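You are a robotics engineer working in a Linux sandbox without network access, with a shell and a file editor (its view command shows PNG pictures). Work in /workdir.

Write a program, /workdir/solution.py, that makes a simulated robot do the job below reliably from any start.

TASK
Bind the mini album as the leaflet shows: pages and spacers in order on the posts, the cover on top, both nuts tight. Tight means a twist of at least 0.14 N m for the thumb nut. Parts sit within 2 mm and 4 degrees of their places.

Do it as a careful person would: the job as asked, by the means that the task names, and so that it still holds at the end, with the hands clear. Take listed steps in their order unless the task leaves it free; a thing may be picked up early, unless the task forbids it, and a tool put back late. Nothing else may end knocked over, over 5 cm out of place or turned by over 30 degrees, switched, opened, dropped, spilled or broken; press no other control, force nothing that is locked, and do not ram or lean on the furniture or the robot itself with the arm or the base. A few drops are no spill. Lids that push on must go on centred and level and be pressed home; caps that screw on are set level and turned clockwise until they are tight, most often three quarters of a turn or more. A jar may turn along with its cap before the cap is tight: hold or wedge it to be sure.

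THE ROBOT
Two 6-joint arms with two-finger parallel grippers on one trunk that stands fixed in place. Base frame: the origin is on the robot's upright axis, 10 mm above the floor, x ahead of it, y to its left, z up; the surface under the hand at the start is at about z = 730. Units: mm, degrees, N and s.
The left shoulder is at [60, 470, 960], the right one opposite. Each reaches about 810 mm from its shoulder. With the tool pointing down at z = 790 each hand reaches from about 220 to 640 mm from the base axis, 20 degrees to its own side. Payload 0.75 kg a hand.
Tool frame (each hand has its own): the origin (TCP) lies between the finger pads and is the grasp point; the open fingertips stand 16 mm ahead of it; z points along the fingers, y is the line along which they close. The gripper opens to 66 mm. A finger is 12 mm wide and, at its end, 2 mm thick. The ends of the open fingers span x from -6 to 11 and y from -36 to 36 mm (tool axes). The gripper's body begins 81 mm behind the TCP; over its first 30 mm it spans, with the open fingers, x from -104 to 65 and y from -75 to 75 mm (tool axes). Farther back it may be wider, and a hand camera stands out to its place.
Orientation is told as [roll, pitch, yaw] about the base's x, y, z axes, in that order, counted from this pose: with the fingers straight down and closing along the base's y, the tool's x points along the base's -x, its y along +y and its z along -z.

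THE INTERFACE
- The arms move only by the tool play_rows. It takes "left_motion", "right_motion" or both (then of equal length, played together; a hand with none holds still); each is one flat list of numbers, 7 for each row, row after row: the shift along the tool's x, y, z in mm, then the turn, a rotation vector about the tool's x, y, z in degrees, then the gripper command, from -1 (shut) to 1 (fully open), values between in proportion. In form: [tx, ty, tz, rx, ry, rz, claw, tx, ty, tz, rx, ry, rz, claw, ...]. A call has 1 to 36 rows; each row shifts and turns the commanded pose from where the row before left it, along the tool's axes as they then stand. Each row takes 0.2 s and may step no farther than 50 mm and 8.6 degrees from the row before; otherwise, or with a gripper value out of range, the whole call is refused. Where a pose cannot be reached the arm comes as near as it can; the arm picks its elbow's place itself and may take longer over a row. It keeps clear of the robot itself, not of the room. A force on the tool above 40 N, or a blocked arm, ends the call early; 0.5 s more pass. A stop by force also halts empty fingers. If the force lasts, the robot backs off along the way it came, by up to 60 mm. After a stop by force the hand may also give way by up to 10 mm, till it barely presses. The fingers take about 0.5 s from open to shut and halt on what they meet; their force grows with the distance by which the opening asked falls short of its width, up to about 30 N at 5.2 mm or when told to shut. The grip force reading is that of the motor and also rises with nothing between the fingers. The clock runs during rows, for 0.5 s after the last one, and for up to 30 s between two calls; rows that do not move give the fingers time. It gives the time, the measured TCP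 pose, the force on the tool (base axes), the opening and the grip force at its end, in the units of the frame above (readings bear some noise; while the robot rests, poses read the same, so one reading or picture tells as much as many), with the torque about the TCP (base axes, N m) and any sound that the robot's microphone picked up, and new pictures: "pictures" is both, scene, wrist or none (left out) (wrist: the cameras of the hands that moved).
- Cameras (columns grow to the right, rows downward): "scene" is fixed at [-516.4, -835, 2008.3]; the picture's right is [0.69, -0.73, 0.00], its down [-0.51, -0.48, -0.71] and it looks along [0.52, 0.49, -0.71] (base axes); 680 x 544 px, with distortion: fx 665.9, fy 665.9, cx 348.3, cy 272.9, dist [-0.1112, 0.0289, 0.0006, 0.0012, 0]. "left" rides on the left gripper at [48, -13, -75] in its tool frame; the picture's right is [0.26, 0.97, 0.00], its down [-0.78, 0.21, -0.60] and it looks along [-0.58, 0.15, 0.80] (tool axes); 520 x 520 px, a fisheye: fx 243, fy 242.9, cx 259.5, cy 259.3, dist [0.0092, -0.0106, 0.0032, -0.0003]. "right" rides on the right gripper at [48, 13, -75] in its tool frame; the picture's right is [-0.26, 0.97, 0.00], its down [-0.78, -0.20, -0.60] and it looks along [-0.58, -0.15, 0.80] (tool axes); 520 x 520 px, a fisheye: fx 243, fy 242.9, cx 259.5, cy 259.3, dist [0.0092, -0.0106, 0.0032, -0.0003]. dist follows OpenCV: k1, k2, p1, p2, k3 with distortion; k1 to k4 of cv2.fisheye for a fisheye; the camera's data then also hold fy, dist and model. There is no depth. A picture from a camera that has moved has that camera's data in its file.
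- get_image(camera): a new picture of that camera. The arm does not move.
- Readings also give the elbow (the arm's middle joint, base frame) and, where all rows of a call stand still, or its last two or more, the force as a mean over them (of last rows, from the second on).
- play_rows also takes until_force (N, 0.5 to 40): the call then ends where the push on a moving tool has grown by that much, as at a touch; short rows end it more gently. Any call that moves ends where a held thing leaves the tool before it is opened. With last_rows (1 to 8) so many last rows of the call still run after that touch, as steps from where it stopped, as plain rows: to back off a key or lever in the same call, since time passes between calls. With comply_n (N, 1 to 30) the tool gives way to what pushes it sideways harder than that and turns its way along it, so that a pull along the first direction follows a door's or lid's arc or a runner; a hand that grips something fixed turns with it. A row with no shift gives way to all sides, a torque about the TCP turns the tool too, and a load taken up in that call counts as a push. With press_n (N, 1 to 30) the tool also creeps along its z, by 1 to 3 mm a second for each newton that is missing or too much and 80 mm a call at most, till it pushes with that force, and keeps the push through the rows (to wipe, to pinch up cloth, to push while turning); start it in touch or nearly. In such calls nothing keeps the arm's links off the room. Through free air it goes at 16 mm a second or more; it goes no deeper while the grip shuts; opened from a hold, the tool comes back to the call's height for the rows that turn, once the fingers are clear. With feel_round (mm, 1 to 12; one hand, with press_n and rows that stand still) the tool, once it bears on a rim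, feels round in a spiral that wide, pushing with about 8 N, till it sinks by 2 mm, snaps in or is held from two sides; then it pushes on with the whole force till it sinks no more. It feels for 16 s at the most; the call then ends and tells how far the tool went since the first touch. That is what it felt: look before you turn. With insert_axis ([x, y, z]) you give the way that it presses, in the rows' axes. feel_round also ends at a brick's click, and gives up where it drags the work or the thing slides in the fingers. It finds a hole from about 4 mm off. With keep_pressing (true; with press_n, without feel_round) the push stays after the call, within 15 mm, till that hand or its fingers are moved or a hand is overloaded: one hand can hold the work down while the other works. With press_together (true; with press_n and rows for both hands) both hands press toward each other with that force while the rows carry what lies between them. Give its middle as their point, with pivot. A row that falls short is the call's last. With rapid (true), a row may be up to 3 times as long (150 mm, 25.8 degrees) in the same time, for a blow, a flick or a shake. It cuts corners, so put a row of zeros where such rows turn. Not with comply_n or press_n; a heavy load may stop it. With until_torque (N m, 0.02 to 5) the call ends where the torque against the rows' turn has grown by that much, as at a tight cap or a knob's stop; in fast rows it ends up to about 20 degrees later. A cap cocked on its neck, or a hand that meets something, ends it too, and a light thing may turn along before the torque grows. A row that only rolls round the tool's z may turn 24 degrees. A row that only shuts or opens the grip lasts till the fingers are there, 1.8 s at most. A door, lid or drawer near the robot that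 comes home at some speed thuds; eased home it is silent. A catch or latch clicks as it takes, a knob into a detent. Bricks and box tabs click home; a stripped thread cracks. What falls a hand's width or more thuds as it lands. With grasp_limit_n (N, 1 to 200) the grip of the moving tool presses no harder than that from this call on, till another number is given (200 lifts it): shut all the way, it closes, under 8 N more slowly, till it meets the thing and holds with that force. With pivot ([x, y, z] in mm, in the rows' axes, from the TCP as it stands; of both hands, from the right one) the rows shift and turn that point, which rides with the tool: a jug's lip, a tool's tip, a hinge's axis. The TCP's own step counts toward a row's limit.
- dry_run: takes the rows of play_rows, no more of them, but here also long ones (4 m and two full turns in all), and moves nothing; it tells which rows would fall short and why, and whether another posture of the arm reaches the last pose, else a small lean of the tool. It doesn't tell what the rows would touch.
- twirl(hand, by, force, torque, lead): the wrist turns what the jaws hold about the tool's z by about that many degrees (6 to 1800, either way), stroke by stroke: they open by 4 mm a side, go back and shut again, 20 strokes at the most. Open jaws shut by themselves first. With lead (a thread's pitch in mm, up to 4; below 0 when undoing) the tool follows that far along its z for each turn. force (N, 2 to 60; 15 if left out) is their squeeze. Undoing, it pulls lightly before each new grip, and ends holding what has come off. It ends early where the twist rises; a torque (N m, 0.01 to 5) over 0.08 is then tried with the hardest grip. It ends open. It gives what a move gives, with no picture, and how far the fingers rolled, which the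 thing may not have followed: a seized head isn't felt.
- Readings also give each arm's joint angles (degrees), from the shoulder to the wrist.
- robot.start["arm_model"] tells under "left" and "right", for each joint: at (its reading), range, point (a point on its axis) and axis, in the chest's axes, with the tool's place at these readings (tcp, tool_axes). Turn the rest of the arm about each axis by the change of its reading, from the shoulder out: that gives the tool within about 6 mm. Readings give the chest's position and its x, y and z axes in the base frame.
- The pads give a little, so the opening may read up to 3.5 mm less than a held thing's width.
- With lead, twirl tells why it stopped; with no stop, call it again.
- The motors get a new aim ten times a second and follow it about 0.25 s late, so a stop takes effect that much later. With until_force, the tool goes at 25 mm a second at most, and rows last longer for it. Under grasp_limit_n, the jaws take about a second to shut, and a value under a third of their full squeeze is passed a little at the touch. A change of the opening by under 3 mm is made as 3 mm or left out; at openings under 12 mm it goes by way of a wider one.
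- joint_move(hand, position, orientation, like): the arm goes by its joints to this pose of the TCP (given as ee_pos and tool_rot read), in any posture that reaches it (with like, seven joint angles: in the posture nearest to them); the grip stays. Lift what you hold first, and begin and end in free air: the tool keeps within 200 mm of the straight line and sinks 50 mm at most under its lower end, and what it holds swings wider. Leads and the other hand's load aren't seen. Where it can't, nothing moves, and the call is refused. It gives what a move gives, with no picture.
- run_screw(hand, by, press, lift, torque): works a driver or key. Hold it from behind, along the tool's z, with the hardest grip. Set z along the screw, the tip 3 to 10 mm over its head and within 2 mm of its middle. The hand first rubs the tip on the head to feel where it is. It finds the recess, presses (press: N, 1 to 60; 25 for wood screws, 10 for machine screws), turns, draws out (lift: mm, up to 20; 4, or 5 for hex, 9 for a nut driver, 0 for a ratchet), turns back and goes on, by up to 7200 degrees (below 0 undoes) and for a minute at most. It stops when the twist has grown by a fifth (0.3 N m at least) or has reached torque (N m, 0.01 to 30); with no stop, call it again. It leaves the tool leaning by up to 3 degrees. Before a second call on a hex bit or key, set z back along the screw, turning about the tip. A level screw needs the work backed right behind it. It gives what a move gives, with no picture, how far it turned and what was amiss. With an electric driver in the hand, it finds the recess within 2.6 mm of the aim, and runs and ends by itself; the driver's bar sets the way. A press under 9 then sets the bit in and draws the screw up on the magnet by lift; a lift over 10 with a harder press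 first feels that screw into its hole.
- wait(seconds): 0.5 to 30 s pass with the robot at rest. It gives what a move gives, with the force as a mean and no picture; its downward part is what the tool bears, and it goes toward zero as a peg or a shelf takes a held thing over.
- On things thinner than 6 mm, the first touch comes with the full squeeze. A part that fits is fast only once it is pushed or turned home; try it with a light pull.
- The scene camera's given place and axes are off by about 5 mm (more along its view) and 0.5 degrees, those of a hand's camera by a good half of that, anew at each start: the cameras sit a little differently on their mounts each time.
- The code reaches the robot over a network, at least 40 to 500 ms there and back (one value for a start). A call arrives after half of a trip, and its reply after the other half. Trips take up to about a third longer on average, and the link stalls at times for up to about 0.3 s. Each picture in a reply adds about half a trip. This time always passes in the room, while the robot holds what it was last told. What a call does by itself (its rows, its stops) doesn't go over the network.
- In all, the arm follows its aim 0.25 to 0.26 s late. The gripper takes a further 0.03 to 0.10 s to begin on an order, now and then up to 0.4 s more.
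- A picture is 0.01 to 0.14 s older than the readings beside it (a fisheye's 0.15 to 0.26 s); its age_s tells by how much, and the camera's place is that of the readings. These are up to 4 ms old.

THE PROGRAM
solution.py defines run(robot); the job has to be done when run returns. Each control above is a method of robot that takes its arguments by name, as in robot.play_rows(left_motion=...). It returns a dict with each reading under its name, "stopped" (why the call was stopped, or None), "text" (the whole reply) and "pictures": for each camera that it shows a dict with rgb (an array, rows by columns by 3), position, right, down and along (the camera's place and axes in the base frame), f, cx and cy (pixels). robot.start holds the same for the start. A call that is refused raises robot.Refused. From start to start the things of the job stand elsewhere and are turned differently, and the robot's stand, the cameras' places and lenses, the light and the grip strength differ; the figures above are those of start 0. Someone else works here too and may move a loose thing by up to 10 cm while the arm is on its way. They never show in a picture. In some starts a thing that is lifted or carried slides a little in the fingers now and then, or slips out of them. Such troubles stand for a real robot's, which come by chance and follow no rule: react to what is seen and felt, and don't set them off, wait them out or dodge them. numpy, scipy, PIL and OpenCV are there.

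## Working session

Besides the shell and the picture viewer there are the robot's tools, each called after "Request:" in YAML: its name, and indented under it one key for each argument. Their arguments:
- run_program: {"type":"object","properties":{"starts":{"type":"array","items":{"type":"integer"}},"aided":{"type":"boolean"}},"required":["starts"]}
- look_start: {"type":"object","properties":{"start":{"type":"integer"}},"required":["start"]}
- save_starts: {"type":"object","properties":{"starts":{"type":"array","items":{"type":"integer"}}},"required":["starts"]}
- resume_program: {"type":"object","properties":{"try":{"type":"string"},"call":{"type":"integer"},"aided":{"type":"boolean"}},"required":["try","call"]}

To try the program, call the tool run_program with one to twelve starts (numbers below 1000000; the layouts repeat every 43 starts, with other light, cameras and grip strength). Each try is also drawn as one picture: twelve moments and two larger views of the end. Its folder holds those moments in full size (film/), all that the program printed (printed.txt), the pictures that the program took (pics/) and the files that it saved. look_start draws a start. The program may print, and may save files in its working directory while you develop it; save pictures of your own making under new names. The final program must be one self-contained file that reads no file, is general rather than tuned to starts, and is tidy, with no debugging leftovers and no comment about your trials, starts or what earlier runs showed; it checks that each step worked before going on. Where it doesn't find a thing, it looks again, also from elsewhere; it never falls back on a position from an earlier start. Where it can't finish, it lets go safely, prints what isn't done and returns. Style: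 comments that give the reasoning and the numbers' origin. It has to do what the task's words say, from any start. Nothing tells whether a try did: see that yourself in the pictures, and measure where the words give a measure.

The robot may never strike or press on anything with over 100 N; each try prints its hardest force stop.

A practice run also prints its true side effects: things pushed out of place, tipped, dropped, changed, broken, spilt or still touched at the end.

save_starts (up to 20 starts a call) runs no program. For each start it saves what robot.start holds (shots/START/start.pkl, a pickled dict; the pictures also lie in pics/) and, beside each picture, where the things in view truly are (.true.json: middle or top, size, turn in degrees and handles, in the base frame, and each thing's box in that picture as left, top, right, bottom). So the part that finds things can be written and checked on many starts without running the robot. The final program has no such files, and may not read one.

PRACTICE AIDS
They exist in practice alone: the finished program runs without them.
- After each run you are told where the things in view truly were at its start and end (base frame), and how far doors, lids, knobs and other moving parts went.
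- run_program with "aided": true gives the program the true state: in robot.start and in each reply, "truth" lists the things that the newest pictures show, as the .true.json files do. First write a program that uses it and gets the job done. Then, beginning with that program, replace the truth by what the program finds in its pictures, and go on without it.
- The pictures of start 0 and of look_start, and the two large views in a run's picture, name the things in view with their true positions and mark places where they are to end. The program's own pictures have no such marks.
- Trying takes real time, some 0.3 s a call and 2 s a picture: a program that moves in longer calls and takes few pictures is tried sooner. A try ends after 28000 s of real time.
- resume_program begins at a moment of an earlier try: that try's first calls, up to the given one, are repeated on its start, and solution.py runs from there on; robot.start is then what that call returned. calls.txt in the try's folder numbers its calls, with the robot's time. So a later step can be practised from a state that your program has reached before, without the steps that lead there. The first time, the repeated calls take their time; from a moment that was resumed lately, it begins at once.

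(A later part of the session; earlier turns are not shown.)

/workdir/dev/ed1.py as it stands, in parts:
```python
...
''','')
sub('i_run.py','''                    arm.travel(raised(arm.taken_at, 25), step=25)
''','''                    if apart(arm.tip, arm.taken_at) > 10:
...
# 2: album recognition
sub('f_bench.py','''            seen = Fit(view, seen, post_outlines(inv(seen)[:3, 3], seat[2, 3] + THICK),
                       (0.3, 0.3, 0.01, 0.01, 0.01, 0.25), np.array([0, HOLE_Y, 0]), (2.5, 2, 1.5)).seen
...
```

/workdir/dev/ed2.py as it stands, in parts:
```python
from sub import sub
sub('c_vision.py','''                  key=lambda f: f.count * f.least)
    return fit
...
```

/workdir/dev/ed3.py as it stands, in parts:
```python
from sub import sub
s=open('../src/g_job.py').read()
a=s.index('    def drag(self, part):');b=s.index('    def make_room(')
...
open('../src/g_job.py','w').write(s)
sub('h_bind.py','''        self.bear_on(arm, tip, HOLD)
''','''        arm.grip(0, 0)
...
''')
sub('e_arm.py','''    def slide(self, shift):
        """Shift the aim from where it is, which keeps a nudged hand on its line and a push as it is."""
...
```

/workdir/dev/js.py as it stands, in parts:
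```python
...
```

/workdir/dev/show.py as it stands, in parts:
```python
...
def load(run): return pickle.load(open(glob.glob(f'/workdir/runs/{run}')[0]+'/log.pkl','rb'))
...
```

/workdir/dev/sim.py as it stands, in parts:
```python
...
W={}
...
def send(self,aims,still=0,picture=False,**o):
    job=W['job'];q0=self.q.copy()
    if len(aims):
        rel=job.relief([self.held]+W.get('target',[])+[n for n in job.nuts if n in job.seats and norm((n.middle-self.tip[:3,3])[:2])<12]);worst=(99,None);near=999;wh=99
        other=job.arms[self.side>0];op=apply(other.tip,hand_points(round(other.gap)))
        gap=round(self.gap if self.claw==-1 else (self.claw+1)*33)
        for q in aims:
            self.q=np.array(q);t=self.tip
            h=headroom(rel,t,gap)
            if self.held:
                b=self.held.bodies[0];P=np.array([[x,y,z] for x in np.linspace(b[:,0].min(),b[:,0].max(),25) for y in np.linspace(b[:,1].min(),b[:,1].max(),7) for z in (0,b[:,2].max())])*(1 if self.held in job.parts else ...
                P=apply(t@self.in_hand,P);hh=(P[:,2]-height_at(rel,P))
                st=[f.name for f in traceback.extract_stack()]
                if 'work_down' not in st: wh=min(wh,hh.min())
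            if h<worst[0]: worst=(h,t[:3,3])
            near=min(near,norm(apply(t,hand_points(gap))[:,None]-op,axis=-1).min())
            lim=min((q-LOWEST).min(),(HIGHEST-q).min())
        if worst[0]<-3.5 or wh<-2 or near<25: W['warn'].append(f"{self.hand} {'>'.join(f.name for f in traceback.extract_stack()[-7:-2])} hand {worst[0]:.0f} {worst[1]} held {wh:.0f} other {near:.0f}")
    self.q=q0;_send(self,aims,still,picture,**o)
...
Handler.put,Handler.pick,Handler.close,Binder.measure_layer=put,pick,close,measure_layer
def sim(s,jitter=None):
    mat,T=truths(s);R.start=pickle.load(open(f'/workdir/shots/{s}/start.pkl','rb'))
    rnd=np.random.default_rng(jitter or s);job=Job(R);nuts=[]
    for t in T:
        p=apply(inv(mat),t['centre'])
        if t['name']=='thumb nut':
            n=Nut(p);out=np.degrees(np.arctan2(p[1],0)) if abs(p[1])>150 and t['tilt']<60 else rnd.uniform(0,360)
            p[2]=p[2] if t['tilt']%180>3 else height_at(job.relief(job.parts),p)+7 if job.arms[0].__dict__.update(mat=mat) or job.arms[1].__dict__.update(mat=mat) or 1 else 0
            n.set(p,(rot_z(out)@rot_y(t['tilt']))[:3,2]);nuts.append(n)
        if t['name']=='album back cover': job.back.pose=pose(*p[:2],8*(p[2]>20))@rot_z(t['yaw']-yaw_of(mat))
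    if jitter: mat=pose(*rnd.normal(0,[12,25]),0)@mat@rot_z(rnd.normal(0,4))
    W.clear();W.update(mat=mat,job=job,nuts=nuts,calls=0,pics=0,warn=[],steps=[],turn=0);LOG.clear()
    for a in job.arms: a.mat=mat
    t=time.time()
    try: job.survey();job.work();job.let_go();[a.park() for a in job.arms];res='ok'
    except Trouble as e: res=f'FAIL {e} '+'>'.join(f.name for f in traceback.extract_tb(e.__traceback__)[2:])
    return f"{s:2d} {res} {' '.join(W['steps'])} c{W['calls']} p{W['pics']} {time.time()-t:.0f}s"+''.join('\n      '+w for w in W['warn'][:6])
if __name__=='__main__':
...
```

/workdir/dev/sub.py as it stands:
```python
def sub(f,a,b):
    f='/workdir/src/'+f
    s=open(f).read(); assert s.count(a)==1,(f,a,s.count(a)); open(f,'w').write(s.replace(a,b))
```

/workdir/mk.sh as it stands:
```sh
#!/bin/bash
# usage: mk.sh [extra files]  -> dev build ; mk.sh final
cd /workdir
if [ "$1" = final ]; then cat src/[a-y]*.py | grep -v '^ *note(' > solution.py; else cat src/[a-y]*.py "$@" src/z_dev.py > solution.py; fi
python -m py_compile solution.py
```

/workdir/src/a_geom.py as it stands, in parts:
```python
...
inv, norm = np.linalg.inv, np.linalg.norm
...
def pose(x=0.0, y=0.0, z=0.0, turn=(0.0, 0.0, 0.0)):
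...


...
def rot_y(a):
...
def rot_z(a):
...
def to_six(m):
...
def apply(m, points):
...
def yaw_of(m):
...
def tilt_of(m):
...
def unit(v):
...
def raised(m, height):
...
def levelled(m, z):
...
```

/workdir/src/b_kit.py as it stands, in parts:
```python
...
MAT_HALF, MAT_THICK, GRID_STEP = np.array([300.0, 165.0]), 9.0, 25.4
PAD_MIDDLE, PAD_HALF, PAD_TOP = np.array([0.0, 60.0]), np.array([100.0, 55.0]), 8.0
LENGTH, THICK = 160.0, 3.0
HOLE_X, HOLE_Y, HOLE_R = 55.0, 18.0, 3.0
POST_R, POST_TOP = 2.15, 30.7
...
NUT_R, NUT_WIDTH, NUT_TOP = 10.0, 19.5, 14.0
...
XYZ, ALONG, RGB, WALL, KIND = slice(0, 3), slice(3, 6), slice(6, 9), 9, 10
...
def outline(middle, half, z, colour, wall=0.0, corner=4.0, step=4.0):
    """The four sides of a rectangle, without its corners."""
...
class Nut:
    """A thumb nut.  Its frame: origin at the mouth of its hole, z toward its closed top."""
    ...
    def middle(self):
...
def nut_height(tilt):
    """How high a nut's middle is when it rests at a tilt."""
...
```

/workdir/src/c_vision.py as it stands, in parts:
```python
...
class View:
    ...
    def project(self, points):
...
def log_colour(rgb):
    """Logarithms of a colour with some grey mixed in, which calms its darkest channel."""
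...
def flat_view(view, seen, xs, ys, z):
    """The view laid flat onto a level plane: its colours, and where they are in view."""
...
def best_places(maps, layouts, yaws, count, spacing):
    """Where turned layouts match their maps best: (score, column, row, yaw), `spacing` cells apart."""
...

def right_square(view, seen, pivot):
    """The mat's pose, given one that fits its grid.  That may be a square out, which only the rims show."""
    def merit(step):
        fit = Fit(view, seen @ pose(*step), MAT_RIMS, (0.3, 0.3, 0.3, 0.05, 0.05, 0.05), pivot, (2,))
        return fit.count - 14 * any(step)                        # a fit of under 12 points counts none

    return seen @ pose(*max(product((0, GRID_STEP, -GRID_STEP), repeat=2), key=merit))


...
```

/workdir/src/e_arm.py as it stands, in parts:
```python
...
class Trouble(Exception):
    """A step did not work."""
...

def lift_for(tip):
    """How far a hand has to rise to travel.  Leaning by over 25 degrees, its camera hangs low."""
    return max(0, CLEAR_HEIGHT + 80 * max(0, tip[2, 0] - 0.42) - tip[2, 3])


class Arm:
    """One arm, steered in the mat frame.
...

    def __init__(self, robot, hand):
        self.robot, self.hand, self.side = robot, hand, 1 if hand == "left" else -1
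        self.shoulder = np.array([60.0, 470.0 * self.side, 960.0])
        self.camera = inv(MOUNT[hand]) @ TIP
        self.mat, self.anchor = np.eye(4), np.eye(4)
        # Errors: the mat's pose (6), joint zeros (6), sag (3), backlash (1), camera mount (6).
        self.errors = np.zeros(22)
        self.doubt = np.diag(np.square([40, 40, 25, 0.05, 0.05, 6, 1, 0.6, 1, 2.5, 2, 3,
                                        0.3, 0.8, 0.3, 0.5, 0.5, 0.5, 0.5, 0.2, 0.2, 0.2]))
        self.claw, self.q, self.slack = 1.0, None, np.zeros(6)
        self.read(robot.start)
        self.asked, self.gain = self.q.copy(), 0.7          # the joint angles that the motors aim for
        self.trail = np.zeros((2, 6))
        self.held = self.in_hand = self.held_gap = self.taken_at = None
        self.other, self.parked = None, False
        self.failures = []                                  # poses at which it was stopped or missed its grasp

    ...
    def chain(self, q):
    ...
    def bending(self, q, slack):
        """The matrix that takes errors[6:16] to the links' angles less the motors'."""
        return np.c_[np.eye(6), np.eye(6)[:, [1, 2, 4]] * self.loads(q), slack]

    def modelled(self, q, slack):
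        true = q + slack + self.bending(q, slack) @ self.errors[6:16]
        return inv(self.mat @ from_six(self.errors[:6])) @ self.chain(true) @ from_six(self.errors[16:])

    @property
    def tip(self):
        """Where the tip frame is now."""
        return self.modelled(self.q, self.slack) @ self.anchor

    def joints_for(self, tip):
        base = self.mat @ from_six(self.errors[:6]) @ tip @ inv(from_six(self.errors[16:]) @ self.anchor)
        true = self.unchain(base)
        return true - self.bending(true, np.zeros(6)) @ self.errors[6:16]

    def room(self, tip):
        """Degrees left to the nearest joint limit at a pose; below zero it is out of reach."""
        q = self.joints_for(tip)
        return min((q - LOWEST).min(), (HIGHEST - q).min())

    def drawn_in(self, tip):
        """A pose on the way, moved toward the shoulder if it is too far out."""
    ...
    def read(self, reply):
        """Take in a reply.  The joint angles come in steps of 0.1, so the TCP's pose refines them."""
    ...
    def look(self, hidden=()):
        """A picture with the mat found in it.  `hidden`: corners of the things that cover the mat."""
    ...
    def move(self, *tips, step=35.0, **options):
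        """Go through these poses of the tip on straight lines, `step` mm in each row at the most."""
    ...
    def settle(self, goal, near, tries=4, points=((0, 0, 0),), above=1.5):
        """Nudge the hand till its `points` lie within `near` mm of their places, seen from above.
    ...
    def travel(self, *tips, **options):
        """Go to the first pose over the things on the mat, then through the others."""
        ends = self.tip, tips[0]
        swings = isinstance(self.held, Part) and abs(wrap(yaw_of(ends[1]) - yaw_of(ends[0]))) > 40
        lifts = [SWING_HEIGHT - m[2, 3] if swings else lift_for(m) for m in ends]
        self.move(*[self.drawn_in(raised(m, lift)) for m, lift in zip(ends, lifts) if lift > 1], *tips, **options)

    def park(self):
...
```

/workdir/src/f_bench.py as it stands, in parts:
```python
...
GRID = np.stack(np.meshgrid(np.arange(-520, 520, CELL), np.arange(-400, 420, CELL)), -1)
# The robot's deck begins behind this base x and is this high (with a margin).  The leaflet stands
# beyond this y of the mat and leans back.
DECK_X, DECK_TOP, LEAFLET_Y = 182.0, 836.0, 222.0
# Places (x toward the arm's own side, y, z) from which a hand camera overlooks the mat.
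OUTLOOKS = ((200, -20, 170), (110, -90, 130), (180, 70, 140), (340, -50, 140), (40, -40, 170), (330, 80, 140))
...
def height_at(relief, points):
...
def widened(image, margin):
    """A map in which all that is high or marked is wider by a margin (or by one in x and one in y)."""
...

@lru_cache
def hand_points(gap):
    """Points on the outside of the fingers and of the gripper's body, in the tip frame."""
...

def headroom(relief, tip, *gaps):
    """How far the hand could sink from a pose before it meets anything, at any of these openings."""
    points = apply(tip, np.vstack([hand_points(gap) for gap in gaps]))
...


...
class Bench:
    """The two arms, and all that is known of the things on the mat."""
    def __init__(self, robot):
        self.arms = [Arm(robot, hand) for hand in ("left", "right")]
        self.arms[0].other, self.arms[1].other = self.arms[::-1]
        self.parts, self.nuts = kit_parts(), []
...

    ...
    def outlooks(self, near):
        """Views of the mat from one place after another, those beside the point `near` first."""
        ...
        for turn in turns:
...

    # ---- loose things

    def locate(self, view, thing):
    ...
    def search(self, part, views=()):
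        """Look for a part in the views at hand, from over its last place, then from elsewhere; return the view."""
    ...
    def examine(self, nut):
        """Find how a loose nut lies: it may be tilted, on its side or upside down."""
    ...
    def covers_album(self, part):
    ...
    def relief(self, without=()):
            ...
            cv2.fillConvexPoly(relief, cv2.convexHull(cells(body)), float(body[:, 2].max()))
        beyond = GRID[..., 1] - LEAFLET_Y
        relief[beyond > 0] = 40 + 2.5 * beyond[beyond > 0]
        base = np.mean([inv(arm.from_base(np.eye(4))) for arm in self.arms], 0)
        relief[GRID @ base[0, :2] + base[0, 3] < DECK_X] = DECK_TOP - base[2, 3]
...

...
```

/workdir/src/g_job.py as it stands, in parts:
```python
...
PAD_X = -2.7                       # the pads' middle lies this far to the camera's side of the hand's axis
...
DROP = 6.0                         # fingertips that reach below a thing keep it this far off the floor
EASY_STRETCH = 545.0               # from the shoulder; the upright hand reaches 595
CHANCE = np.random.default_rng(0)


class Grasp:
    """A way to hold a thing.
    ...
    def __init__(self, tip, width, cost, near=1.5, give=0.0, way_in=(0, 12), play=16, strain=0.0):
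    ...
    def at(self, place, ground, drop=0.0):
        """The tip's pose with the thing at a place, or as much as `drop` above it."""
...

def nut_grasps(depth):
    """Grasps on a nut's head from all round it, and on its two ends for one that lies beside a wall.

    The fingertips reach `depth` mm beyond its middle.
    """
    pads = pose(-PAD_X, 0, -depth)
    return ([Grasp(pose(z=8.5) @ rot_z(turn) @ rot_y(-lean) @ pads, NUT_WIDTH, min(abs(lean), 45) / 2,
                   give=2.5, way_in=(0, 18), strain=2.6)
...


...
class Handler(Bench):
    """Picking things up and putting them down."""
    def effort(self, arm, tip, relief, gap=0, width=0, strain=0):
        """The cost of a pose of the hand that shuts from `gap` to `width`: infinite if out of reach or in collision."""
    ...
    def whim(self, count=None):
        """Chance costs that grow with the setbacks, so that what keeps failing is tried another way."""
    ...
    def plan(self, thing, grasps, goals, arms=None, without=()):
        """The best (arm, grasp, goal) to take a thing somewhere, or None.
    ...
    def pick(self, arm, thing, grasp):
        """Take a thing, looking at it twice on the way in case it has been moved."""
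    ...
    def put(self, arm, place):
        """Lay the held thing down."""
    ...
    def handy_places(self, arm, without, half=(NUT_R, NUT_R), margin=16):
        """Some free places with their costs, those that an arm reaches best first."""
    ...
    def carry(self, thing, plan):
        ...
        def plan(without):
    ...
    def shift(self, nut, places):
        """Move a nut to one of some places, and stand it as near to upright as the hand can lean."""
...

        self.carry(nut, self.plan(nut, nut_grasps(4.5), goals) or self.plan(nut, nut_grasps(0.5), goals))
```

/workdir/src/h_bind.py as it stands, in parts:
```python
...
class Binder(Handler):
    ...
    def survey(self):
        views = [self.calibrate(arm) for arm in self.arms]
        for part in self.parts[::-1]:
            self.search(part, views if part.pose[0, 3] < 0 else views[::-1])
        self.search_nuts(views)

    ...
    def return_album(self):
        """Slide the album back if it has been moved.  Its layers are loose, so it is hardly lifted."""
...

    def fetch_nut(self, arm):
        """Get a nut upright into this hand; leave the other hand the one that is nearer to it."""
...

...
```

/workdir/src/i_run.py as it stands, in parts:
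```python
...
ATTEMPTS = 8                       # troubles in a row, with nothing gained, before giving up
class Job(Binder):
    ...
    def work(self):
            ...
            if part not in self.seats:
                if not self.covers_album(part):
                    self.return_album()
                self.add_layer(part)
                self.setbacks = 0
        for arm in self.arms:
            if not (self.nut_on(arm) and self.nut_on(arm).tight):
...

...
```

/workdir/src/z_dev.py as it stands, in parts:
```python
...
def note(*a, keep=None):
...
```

View /workdir/dev/a.png

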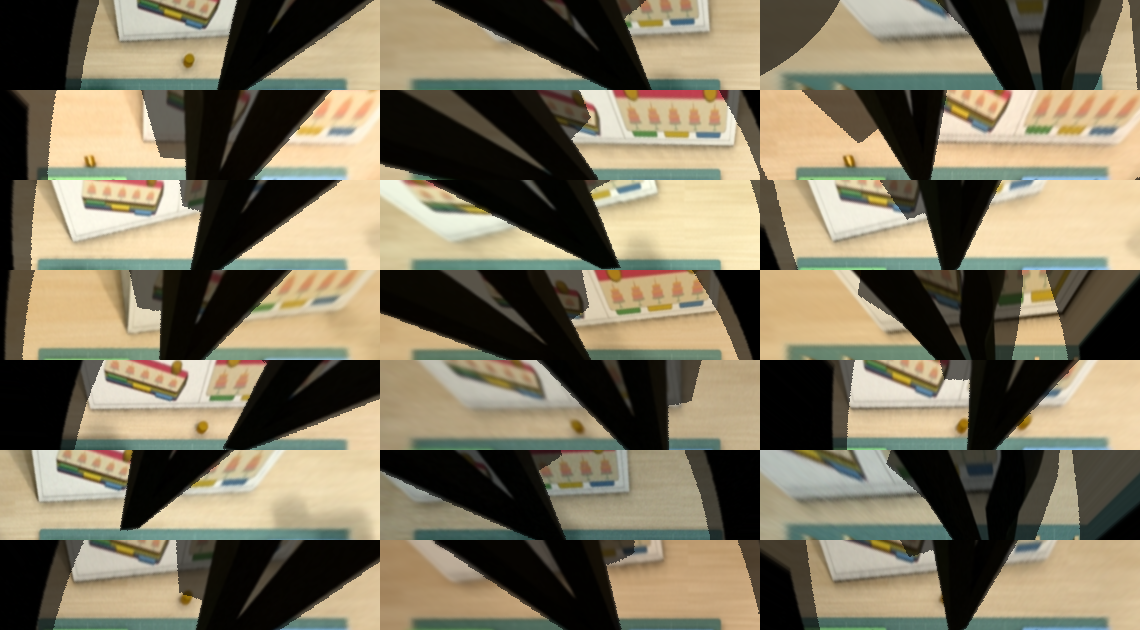

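```bash
cd /workdir/dev && python - <<'E'
from sub import sub
sub('b_kit.py','''LENGTH, THICK = 160.0, 3.0
''','''LEAFLET_HALF, LEAFLET_SLOPE = 210.0, 2.0       # an A3 board that stands behind the mat and leans back
LENGTH, THICK = 160.0, 3.0
''')
sub('c_vision.py','''def right_square(''','''def find_leaflet(views):
    """The pose of the leaflet's foot on the table, and how many mm of it were clearly seen.

    Across the foot the colour steps from wood to white, so the blue gains on the other channels.
    """
    xs, ys, steps = np.arange(-440, 440, 2.0), np.arange(MAT_HALF[1] + 8, 350, 2.0), 0
    for view in views:
        rgb, shown = flat_view(view, view.mat, xs, ys, -MAT_THICK)
        shown = cv2.erode(shown.astype(np.uint8), np.ones((5, 5))) * (rgb.max(-1) > 50)
        blue = log_colour(rgb) @ [-0.6, -0.4, 1]
        steps += (np.clip((blue[6:] - blue[:-6]) / 0.12, 0, 1) - 0.35) * shown[6:] * shown[:-6]
    band = np.zeros((101, int(LEAFLET_HALF) + 1))
    band[48:53] = 0.6
    length, i, j, yaw = best_places([steps], [band], np.arange(-22, 22.1, 0.5), 1, 1)[0]
    return pose(xs[i], ys[j + 3], -MAT_THICK) @ rot_z(yaw), length


def right_square(''')
E
cat lib.py | head -8; cat > lf.py <<'E'
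from show import *
import time
TR={0:(73,363,-1),6:(44,355,-6),7:(-98,328,3),9:(-23,336,2),11:(123,317,1),12:(13,326,1),23:(-51,343,14),26:(-18,336,12),29:(71,316,7),22:(115,315,-1)}
ims=[]
for run in sorted(glob.glob('/workdir/runs/05[2347]*')):
    run=run.split('/')[-1];V=load(run)['views'];n=int(run.split('start')[1])%43
    vs=[view(d) for d in V[:2]]
    t=time.time();m,l=find_leaflet(vs);c=apply(m,(0,96.5,0));o=np.r_[c[:2],yaw_of(m)]
    print(run[9:],n,o.round().astype(int),int(l),*([(o-TR[n]).round(1)] if n in TR else []),end=' | ')
    if run[-2:] in('65','66','55'):
        v=vs[run[-2:]=='65'];im=v.rgb.astype(np.uint8).copy()
        P=[(x,0,0) for x in range(-210,211,10)]+[(x,y,2*y) for x in(-210,210) for y in range(0,134,5)]
        for p in v.project(apply(v.mat@m,np.array(P,float))): cv2.circle(im,tuple(np.rint(p).astype(int)),1,(255,0,0),-1)
        ims.append(im[:440])
    load.cache_clear()
print(time.time()-t)
cv2.imwrite('a.png',np.hstack(ims)[...,::-1])
E
python lf.py
```

```text
import sys,pickle,glob,time,json,os
exec(''.join(open(f).read() for f in sorted(glob.glob('/workdir/src/[a-y]*.py'))))
np.set_printoptions(suppress=True,precision=2,linewidth=200)
def wr(f,im): cv2.imwrite(f,np.ascontiguousarray(np.clip(im,0,255).astype(np.uint8)[...,::-1]))
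def tile(ims,c):
    ims=list(ims)+[ims[0]*0]*(-len(ims)%c);return np.vstack([np.hstack(ims[i:i+c]) for i in range(0,len(ims),c)])
TIPF=pose(0,0,16)@np.diag([-1.,1,-1,1])
MNT=dict(left=from_six([48,-13,-75,-31.09,-23.88,72.46]),right=from_six([48,13,-75,-25.82,-33.42,100.78]))
23 23 [-42 349  13] 473 [ 9.3  6.  -1. ] | 24 24 [-59 377  -7] 268 | 26 26 [-14 339  12] 355 [3.9 3.4 0. ] | 27 27 [-106  323    4] 266 | 28 28 [ 16 343  12] 357 | 29 29 [ 85 321   6] 468 [14.1  4.9 -0.5] | 24 24 [-59 377  -7] 267 | 43 0 [ 70 367  -1] 365 [-3.3  4.5  0. ] | 44 1 [-23 335   4] 363 | 45 2 [ 70 345  -6] 338 | 46 3 [  2 374   8] 318 | 47 4 [  0 365  -1] 410 | 48 5 [  5 322 -10] 436 | 49 6 [ 41 359  -6] 365 [-2.8  4.1  0.5] | 50 7 [-97 331   3] 426 [0.9 3.4 0. ] | 51 8 [-81 365  14] 396 | 52 9 [-23 341   2] 404 [ 0.5  5.5 -0.5] | 53 10 [-71 373 -13] 460 | 54 11 [121 319   0] 398 [-1.8  2.5 -0.5] | 55 12 [ -5 329   0] 479 [-17.8   3.5  -0.5] | 56 13 [ 28 374  -8] 244 | 57 14 [-42 361   6] 245 | 58 15 [ 50 333   6] 329 | 59 16 [109 337   6] 284 | Traceback (most recent call last):
  File "/workdir/dev/lf.py", line 8, in <module>
    t=time.time();m,l=find_leaflet(vs);c=apply(m,(0,96.5,0));o=np.r_[c[:2],yaw_of(m)]
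                      ~~~~~~~~~~~~^^^^
  File "<string>", line 558, in find_leaflet
  File "<string>", line 499, in flat_view
  File "<string>", line 61, in apply
TypeError: 'NoneType' object is not subscriptable
```

View /workdir/dev/a.png

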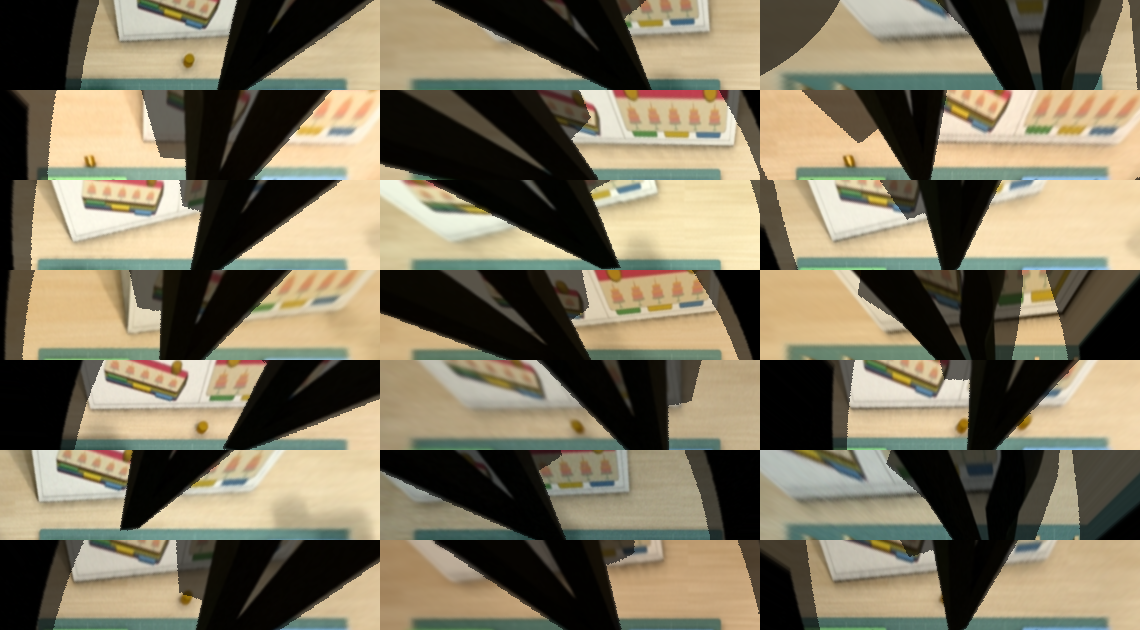

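```bash
cd /workdir/dev && python - <<'E'
from sub import sub
sub('c_vision.py','''    return pose(xs[i], ys[j + 3], -MAT_THICK) @ rot_z(yaw), length
''','''    return pose(xs[i], ys[j + 3] - 4, -MAT_THICK) @ rot_z(yaw), length      # its dark lower edge takes 4 mm
''')
E
sed -i "s/vs=\[view(d) for d in V\[:2\]\]/vs=[view(d) for d in V if d['mat'] is not None][:2]/; s/05\[2347\]\*/05[47]*/; s/    print(run\[9:\],n,/    if run[-2:]>'59' or run[-3:]=='100': print(run[9:],n,/" lf.py; python lf.py && python -c "
import cv2;im=cv2.imread('a.png');cv2.imwrite('a.png',cv2.resize(im,None,fx=.75,fy=.75,interpolation=cv2.INTER_AREA))"
```

```text
60 17 [-75 323  -3] 346 | 61 18 [ 40 353  -4] 284 | 100 14 [-39 357   6] 322 | 62 19 [ 62 347   2] 346 | 63 20 [-37 367 -14] 308 | 64 21 [-99 351  -2] 257 | 65 22 [119 313   0] 386 [ 3.8 -1.5  0.5] | 66 23 [-59 341  13] 432 [-7.5 -2.2 -0.5] | 67 24 [-57 373  -7] 276 | 68 25 [ 53 318   9] 405 | 69 26 [-16 335  12] 354 [ 1.9 -0.6  0. ] | 70 27 [-106  319    4] 316 | 71 28 [ 10 337  12] 342 | 72 29 [ 81 317   6] 454 [10.1  0.9 -0.5] | 0.24036574363708496
```

View /workdir/dev/a.png

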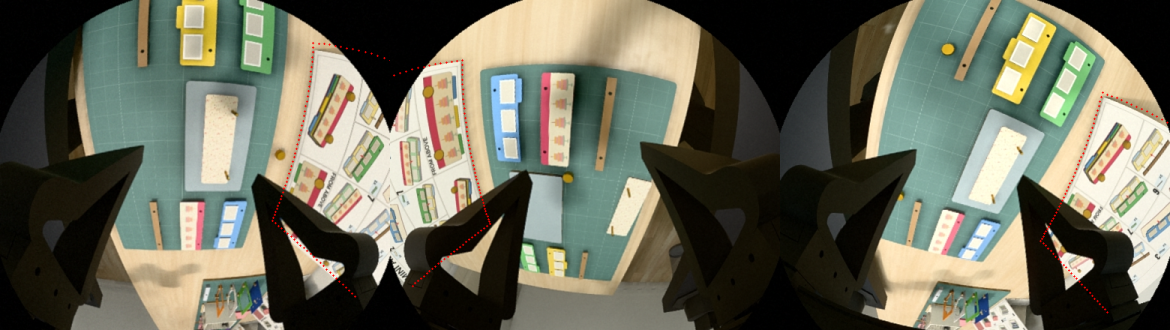

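```bash
cd /workdir/dev && python - <<'E'
from sub import sub
# leaflet
sub('f_bench.py','''# The robot's deck begins behind this base x and is this high (with a margin).  The leaflet stands
# beyond this y of the mat and leans back.
DECK_X, DECK_TOP, LEAFLET_Y = 182.0, 836.0, 222.0
''','''# The robot's deck begins behind this base x and is this high (with a margin).
DECK_X, DECK_TOP = 182.0, 836.0
''')
sub('f_bench.py','''        beyond = GRID[..., 1] - LEAFLET_Y
        relief[beyond > 0] = 40 + 2.5 * beyond[beyond > 0]
''','''        x, y = np.moveaxis((GRID - self.leaflet[:2, 3]) @ self.leaflet[:2, :2], -1, 0)
        board = (y > -3) & (abs(x) < LEAFLET_HALF + 22 + y / 2)     # it is found to 3 mm, and to 20 sideways
        relief[board] = 1.1 * LEAFLET_SLOPE * (y[board] + 6) - MAT_THICK
''')
sub('f_bench.py','''        self.arms = [Arm(robot, hand) for hand in ("left", "right")]
''','''        self.leaflet = pose(0, MAT_HALF[1] + 20, -MAT_THICK)      # till it is seen, keep off all behind the mat
        self.arms = [Arm(robot, hand, self.leaflet) for hand in ("left", "right")]
''')
sub('f_bench.py','''    # ---- loose things
''','''    def search_leaflet(self, views):
        """Find where the leaflet stands: the hands must keep off it, and a nut may lie at its foot."""
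        views = list(views)
        for view in chain([views.pop()], self.outlooks(np.array([0, 100]))):
            views.append(view)
            foot, length = find_leaflet(views)
            note('leaflet', to_six(foot), length)
            if length > 150:
                self.leaflet[:] = foot
                return
        raise Trouble("the leaflet was not found")

    # ---- loose things
''')
sub('h_bind.py','''        for part in self.parts[::-1]:
''','''        self.search_leaflet(views)
        for part in self.parts[::-1]:
''')
sub('e_arm.py','''    def __init__(self, robot, hand):
        self.robot, self.hand, self.side = robot, hand, 1 if hand == "left" else -1
''','''    def __init__(self, robot, hand, leaflet):
        self.robot, self.hand, self.leaflet = robot, hand, leaflet
        self.side = 1 if hand == "left" else -1
''')
sub('e_arm.py','''        self.move(*[self.drawn_in(raised(m, lift)) for m, lift in zip(ends, lifts) if lift > 1], *tips, **options)
''','''        up, over = [self.drawn_in(raised(m, lift)) if lift > 1 else m for m, lift in zip(ends, lifts)]
        self.move(*[up] * int(lifts[0] > 1), *self.detour(up, over), *[over] * int(lifts[1] > 1), *tips, **options)

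    def detour(self, first, last):
        """Poses between two that keep the turning hand 15 mm off the leaflet; none if the direct way does."""
        a, b, poses, needed = self.joints_for(first), self.joints_for(last), [], False
        for share in (0.25, 0.5, 0.75):
            tip = self.modelled(a + share * (b - a), self.slack) @ self.anchor
            tip[:3, 3] = (first + share * (last - first))[:3, 3]
            _, y, z = apply(inv(self.leaflet) @ tip, hand_points(66)).T
            back = max(0, (y - z / LEAFLET_SLOPE).max() + 15)
            poses.append(pose(*-back * self.leaflet[:3, 1]) @ tip)
            needed |= back > 3
        return [self.drawn_in(tip) for tip in poses] if needed else []
''')
hp='''@lru_cache
def hand_points(gap):'''
s=open('../src/f_bench.py').read();i=s.index(hp);j=s.index('def headroom')
block=s[i:j];open('../src/f_bench.py','w').write(s[:i]+s[j:])
sub('e_arm.py','def lift_for(tip):',block+'def lift_for(tip):')
# rake
sub('g_job.py','''def nut_grasps(depth):
    """Grasps on a nut's head from all round it, and on its two ends for one that lies beside a wall.

    The fingertips reach `depth` mm beyond its middle.
    """
    pads = pose(-PAD_X, 0, -depth)
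''','''def rake_grasps(part):
    """Grasps on a spacer's end, from which it points away from the leaning hand."""
    return [Grasp(rot_z(flip) @ pose(-64, 0, -2) @ rot_y(-lean) @ pose(-PAD_X), part.width, lean / 2, give=1.5)
            for flip in (0, 180) for lean in (15, 30, 36, 42, 48)]


def nut_grasps():
    """Grasps on a nut's head from all round it, and on its two ends for one that lies beside a wall."""
    pads = pose(-PAD_X, 0, -4.5)
''')
sub('g_job.py','''        self.carry(nut, self.plan(nut, nut_grasps(4.5), goals) or self.plan(nut, nut_grasps(0.5), goals))''',
'''        plan = self.plan(nut, nut_grasps(), goals)
        if plan:
            self.carry(nut, plan)
        else:
            self.rake(nut)

    def stretch(self, point):
        return min(arm.stretch(point) for arm in self.arms)

    def sweeps(self, nut, spacer):
        """Ways to push a nut nearer with the side of a spacer: (cost, first pose, last pose) of its far end."""
        relief = self.relief([nut, spacer])
        walls, floor = widened(relief, NUT_R + 2), nut.middle[2] - nut_height(tilt_of(nut.pose))
        rim = outline((-LENGTH / 2, 0), spacer.half, 0, spacer.colour, corner=0.0)[:, XYZ]
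        for way, side, slope, beyond in product(range(0, 360, 8), (90, -90), (4, 7, 10), (20, 9)):
            start = levelled(pose(*nut.middle) @ rot_z(way), floor + 1)
            track = apply(start, [(x, 0, 0) for x in range(20, 71, 5)])
            track = track[np.cumsum(height_at(walls, track) > floor + 3) == 0]
            gain = self.stretch(nut.middle) - self.stretch(track[-1]) if len(track) else 0
            if gain > 8:
                ends = [start @ pose(x - NUT_R - spacer.half[1]) @ rot_z(side) @ pose(beyond) @ rot_y(slope)
                        for x in np.linspace(-6, norm(track[-1] - start[:3, 3]), 6)]
                points = np.vstack([apply(end, rim) for end in ends])
                if (points[:, 2] - height_at(relief, points)).min() > -0.5:
                    yield slope - beyond - gain + self.whim(), ends

    def rake(self, nut):
        """Sweep a nut that no hand can reach nearer with a spacer, and put that back."""
        least, best = np.inf, None
        for spacer in self.spacers:
            self.search(spacer)
            relief, sweeps = self.relief([spacer]), list(self.sweeps(nut, spacer))
            for arm, grasp in product(self.arms, rake_grasps(spacer)):
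                cost = grasp.cost + self.effort(arm, grasp.at(spacer.pose, relief), relief, grasp.gap, grasp.width)
                lie = pose(-LENGTH / 2) @ rot_z(yaw_of(grasp.tip))
                for total, ends in sweeps:
                    if cost + total < least:
                        total += max(self.effort(arm, end @ lie @ grasp.tip, relief, grasp.width) for end in ends)
                        if cost + total < least:
                            least, best = cost + total, (arm, spacer, grasp, ends[0] @ lie, ends[-1] @ lie)
        if not best:
            raise Trouble(f"the {nut.name} is out of reach")
        arm, spacer, grasp, first, last = best
        note('  rake', least, arm.hand, spacer.name, tilt_of(grasp.tip), to_six(first), to_six(last))
        home = spacer.pose
        self.pick(arm, spacer, grasp)
        arm.travel(raised(first, 30) @ inv(arm.in_hand), picture=True)
        self.look(arm)
        first, last = first @ inv(arm.in_hand), last @ inv(arm.in_hand)
        arm.move(raised(first, 18), step=8)
        arm.settle(raised(first, 18), 2.5, points=apply(arm.in_hand, spacer.holes), above=4)
        arm.move(first, step=5, free=False)
        note('  rake at', to_six(inv(first) @ arm.tip), to_six(arm.in_hand @ grasp.tip))
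        arm.move(last, step=4, free=False)
        note('  rake to', to_six(inv(last) @ arm.tip))
        push = (last - first)[:3, 3]
        nut.pose = pose(*push - 6 * unit(push)) @ nut.pose
        arm.move(pose(*-6 * unit(push)) @ raised(last, 20), step=6, free=False)
        self.put(arm, home)''')
sub('f_bench.py','''    @property
    def nuts_on(self):''','''    @property
    def spacers(self):
        """Those that are not bound yet."""
        return [part for part in self.parts if part.width < 20 and part not in self.seats]

    @property
    def nuts_on(self):''')
sub('h_bind.py','''    def fetch_nut(self, arm):''','''    def gather_nuts(self):
        """Bring in the nuts that lie far out, the nearer one first, while there are spacers to rake with."""
        for _ in range(8):
            far = [nut for nut in self.nuts if self.stretch(nut.middle) > FAR_STRETCH]
            if not far:
                return
            nut = min(far, key=lambda n: self.stretch(n.middle))
            self.examine(nut)
            arm = self.arms[nut is max(self.nuts, key=lambda n: n.middle[0])]
            self.shift(nut, self.handy_places(arm, [nut], margin=30))

    def fetch_nut(self, arm):''')
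sub('g_job.py','''EASY_STRETCH = 545.0               # from the shoulder; the upright hand reaches 595
''','''EASY_STRETCH = 545.0               # from the shoulder; the upright hand reaches 595
FAR_STRETCH = 635.0                # and the leaning hand 735, so a nut this far out is within 10 cm of being lost
''')
sub('i_run.py','''                if not self.covers_album(part):
                    self.return_album()
''','''                if not self.covers_album(part):
                    if part in self.spacers and self.setbacks < ATTEMPTS / 2:
                        self.gather_nuts()
                    self.return_album()
''')
E
sed -n '/^def outline/,/^def hole_rims/p' ../src/b_kit.py; grep -n "def yaw_of" -A3 ../src/a_geom.py; grep -n "Arm(\|LEAFLET_Y" ../src/*.py sim.py js.py; sed -n 36,66p ../src/z_dev.py
```

```text
def outline(middle, half, z, colour, wall=0.0, corner=4.0, step=4.0):
    """The four sides of a rectangle, without its corners."""
    (x0, y0), (x1, y1), c = np.subtract(middle, half), np.add(middle, half), corner
    sides = (((x0 + c, y0), (x1 - c, y0)), ((x1, y0 + c), (x1, y1 - c)),
             ((x1 - c, y1), (x0 + c, y1)), ((x0, y1 - c), (x0, y0 + c)))
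    return np.vstack([edge(a, b, z, colour, wall, step) for a, b in sides])


def hole_rims(y, colour):
64:def yaw_of(m):
65-    return np.degrees(np.arctan2(m[1, 0], m[0, 0]))
66-
67-
../src/f_bench.py:68:        self.arms = [Arm(robot, hand, self.leaflet) for hand in ("left", "right")]
    if isinstance(v, dict): return v
    return dict(v.info, lens=v.lens, gap=v.gap, cam=v.hand, mat=v.mat, fits=v.fits, placed=getattr(v, 'placed', None))
SNAPS = {}
def snap(s):
    things = s.parts + s.nuts
    SNAPS[len(CALLS)] = pickle.dumps(dict(
        arms=[{k: (things.index(v) if k == 'held' and v is not None else v) for k, v in a.__dict__.items() if k not in ('robot', 'reply', 'other')} for a in s.arms],
        things=[{k: v for k, v in t.__dict__.items() if k not in ('shape', 'bodies', 'views')} for t in things],
        seats={things.index(t): v for t, v in s.seats.items()}, sites=s.sites))
def restore(s, blob):
    d = pickle.loads(blob); s.nuts = [Nut(np.zeros(3)) for _ in d['things'][7:]]; things = s.parts + s.nuts
    for t, x in zip(things, d['things']): t.__dict__.update(x)
    for a, x in zip(s.arms, d['arms']): a.__dict__.update(x); a.held = None if a.held is None else things[a.held]
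    s.seats = {things[k]: v for k, v in d['seats'].items()}
    s.sites = d.get('sites', [s.back.pose[:3, 3].copy()])
    return s
def snapped(name):
    f = getattr(Binder, name, None)
    def g(s, *a, **k):
        snap(s); note('#', name); r = f(s, *a, **k); snap(s); return r
    if f: setattr(Binder, name, g)
for _n in ('lay_back_cover', 'add_layer', 'add_nut', 'screw', 'tighten', 'thread'): snapped(_n)
_run = run
def run(robot):
    t = time.process_time()
    try: _run(Spy(robot))
    except BaseException: note(traceback.format_exc()); print(traceback.format_exc()[-600:])
    finally:
        note('cpu', time.process_time() - t)
        open('notes.txt', 'w').write('\n'.join(NOTES) + '\n')
        pickle.dump(dict(views=[slim(v) for v in VIEWS], calls=CALLS, snaps=SNAPS), open('log.pkl', 'wb'))
```

Request:
save_starts:
  starts: [30,31,32,33,34,35,36,37,38,39]

```text
shots/30: start.pkl, pics/000_scene.true.json, pics/000_right.true.json, pics/000_left.true.json
shots/31: start.pkl, pics/000_scene.true.json, pics/000_right.true.json, pics/000_left.true.json
shots/32: start.pkl, pics/000_scene.true.json, pics/000_right.true.json, pics/000_left.true.json
shots/33: start.pkl, pics/000_scene.true.json, pics/000_right.true.json, pics/000_left.true.json
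shots/34: start.pkl, pics/000_scene.true.json, pics/000_right.true.json, pics/000_left.true.json
shots/35: start.pkl, pics/000_scene.true.json, pics/000_right.true.json, pics/000_left.true.json
shots/36: start.pkl, pics/000_scene.true.json, pics/000_right.true.json, pics/000_left.true.json
shots/37: start.pkl, pics/000_scene.true.json, pics/000_right.true.json, pics/000_left.true.json
shots/38: start.pkl, pics/000_scene.true.json, pics/000_right.true.json, pics/000_left.true.json
shots/39: start.pkl, pics/000_scene.true.json, pics/000_right.true.json, pics/000_left.true.json
```

```bash
cd /workdir/dev && python - <<'E'
from sub import sub
sub('f_bench.py','''                self.leaflet[:] = foot
                return
        raise Trouble("the leaflet was not found")
''','''                self.leaflet[:] = foot
                break
''')
sub('z_dev.py','''    s.sites = d.get(''','''    s.leaflet = s.arms[1].leaflet = s.arms[0].leaflet
    s.sites = d.get(''')
sub('z_dev.py',"'tighten', 'thread')","'tighten', 'thread', 'rake', 'gather_nuts')")
s=open('js.py').read().replace("    return s","    s.leaflet=s.arms[1].leaflet=s.arms[0].leaflet\n    return s");open('js.py','w').write(s)
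s=open('sim.py').read()
s=s.replace("def sim(s,jitter=None):",'''LF={0:(73,363,-1),1:(-23,331,4),2:(70,341,-6),3:(2,370,8),4:(0,361,-1),5:(5,318,-10),6:(44,355,-6),7:(-98,328,3),8:(-81,361,14),9:(-23,336,2),10:(-71,369,-13),11:(123,317,1),12:(13,326,1),13:(28,370,-8),14:(-42,357,6),15:(50,329,6),16:(109,333,6),17:(-75,323,-3),18:(40,353,-4),19:(62,347,2),20:(-37,367,-14),21:(-99,351,-2),22:(115,315,-1),23:(-51,343,14),24:(-57,373,-7),25:(53,318,9),26:(-18,336,12),27:(-106,319,4),28:(10,337,12),29:(71,316,7),32:(-20,338,0),37:(-10,358,0)}
def search_leaflet(s,views): x,y,a=W['lf'];s.leaflet[:]=pose(x,y,-9)@rot_z(a)@pose(0,-96.5)
Bench.search_leaflet=search_leaflet
_rake=Handler.rake
def rake(s,nut):
    W['steps'].append(f'RAKE{s.stretch(nut.middle):.0f}');W['raked']=[nut];_rake(s,nut);W['raked']=[];W['steps'].append(f'={s.stretch(nut.middle):.0f}')
Handler.rake=rake
def sim(s,jitter=None,far=None):''')
s=s.replace("rel=job.relief([self.held]+","rel=job.relief(W.get('raked',[])+[self.held]+")
s=s.replace("    if jitter: mat=","""    lf=LF.get(s,(0,345,0))
    if far is not None:
        r=np.random.default_rng(far);L=pose(*lf[:2])@rot_z(lf[2])@pose(0,-96.5)
        while True:
            p=np.array([r.uniform(-300,300),r.uniform(176,270),-2]);x,y,_=apply(inv(L),p)
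            if (y<-14 or abs(x)>240) and all(norm(p-n.middle)>35 for n in nuts): break
        nuts[0]=Nut(p);head=f'{far} {p[:2].round()} foot {-y:.0f} str {job.stretch(p):.0f} '
    else: head=''
    if jitter: mat=""")
s=s.replace("W.update(mat=mat,","W.update(lf=lf,mat=mat,").replace('return f"{s:2d} {res} ','return f"{s:2d} {head}{res} ')
open('sim.py','w').write(s)
E
cd ..; ./mk.sh; cd dev; timeout 570 python sim.py 5 9 12 14 18 20 22 30 31 32 33 34 35 36 37 38 39 | cut -c1-210
```

```text
 5 ok thu:r0 ->0 bac:r0 blu:r0 thu:l40 ->100 fir:r0 yel:l0 sec:l0 gre:l0 fro:r0 thu:l45 ->5 thu:l0 thu:r0 c275 p101 5s
 9 ok bac:r8 blu:r0 thu:r32 ->5 fir:r0 yel:l0 sec:l0 gre:l0 fro:r0 thu:l0 thu:r0 c244 p87 3s
12 ok bac:l0 blu:r16 thu:r40 ->0 fir:r0 yel:l0 sec:l0 gre:l0 fro:r0 thu:l15 ->0 thu:l0 thu:r0 c263 p94 4s
14 ok bac:l16 blu:r0 thu:l40 ->0 fir:r0 yel:l0 sec:l0 gre:l0 fro:r0 thu:l0 thu:r0 c247 p87 3s
18 ok bac:r8 blu:r0 thu:r40 ->0 fir:r0 yel:l8 sec:l0 gre:l30T gre:r0 fro:r0 thu:l0 thu:r18 ->0 thu:r0 c268 p99 5s
20 ok bac:r24 blu:r0 thu:r35 ->0 fir:r0 yel:l0 sec:l0 gre:l16 fro:r0 thu:l0 thu:r0 c243 p87 3s
22 ok bac:r0 blu:r30T blu:r0 fir:r0 yel:l0 sec:l0 gre:l0 fro:r4 thu:l12 ->0 thu:l0 thu:r0 c253 p92 3s
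30 ok thu:l0 ->0 bac:r0 blu:r0 thu:r30 ->0 fir:r0 yel:l0 sec:l0 gre:l8 fro:r0 thu:l0 thu:r0 c260 p94 4s
31 ok thu:l0 ->0 bac:r24 blu:r0 fir:r0 yel:l0 sec:l0 gre:l30T gre:l0 fro:r0 thu:l0 thu:r0 c256 p92 4s
32 ok bac:r0 blu:r0 fir:r0 yel:l0 sec:l0 gre:l0 fro:r0 thu:l15 ->0 thu:l0 thu:r15 ->0 thu:r0 c258 p94 4s
33 ok bac:l8 blu:r30T blu:l0 thu:l35 ->0 fir:r0 yel:l0 sec:l0 gre:l0 fro:r0 thu:l0 thu:r0 c256 p92 4s
      right relay>carry>put>put>move hand -14 [ 86.5 -79.2   5.3] held 6 other 316
34 ok thu:r0 ->0 bac:l24 blu:r25 thu:l40 ->100 fir:r0 yel:l0 sec:l0 gre:l0 fro:r0 thu:l45 ->0 thu:l0 thu:r0 c276 p101 5s
35 ok bac:r0 blu:r16 thu:l20 ->0 fir:r0 yel:l0 sec:l0 gre:l0 fro:r0 thu:l0 thu:r15 ->0 thu:r0 c260 p94 13s
36 ok thu:l0 ->0 bac:r16 blu:r0 fir:r0 yel:l0 sec:l0 gre:l16 fro:r0 thu:l0 thu:r0 c246 p87 3s
37 ok bac:r0 blu:r0 thu:l45 ->5 fir:r0 yel:l0 sec:l0 gre:l24 fro:r0 thu:l0 thu:r15 ->0 thu:r0 c259 p94 4s
38 ok bac:l8 blu:r30T blu:l0 fir:r8 yel:l0 sec:l0 gre:l0 fro:r24 thu:l0 thu:r20 ->0 thu:r0 c254 p92 11s
39 ok thu:l0 ->0 bac:l0 blu:r30T blu:l0 fir:r0 yel:l0 sec:l0 gre:l0 fro:r8 thu:l0 thu:l40 ->95 thu:r45 ->0 thu:r0 c285 p106 7s
```

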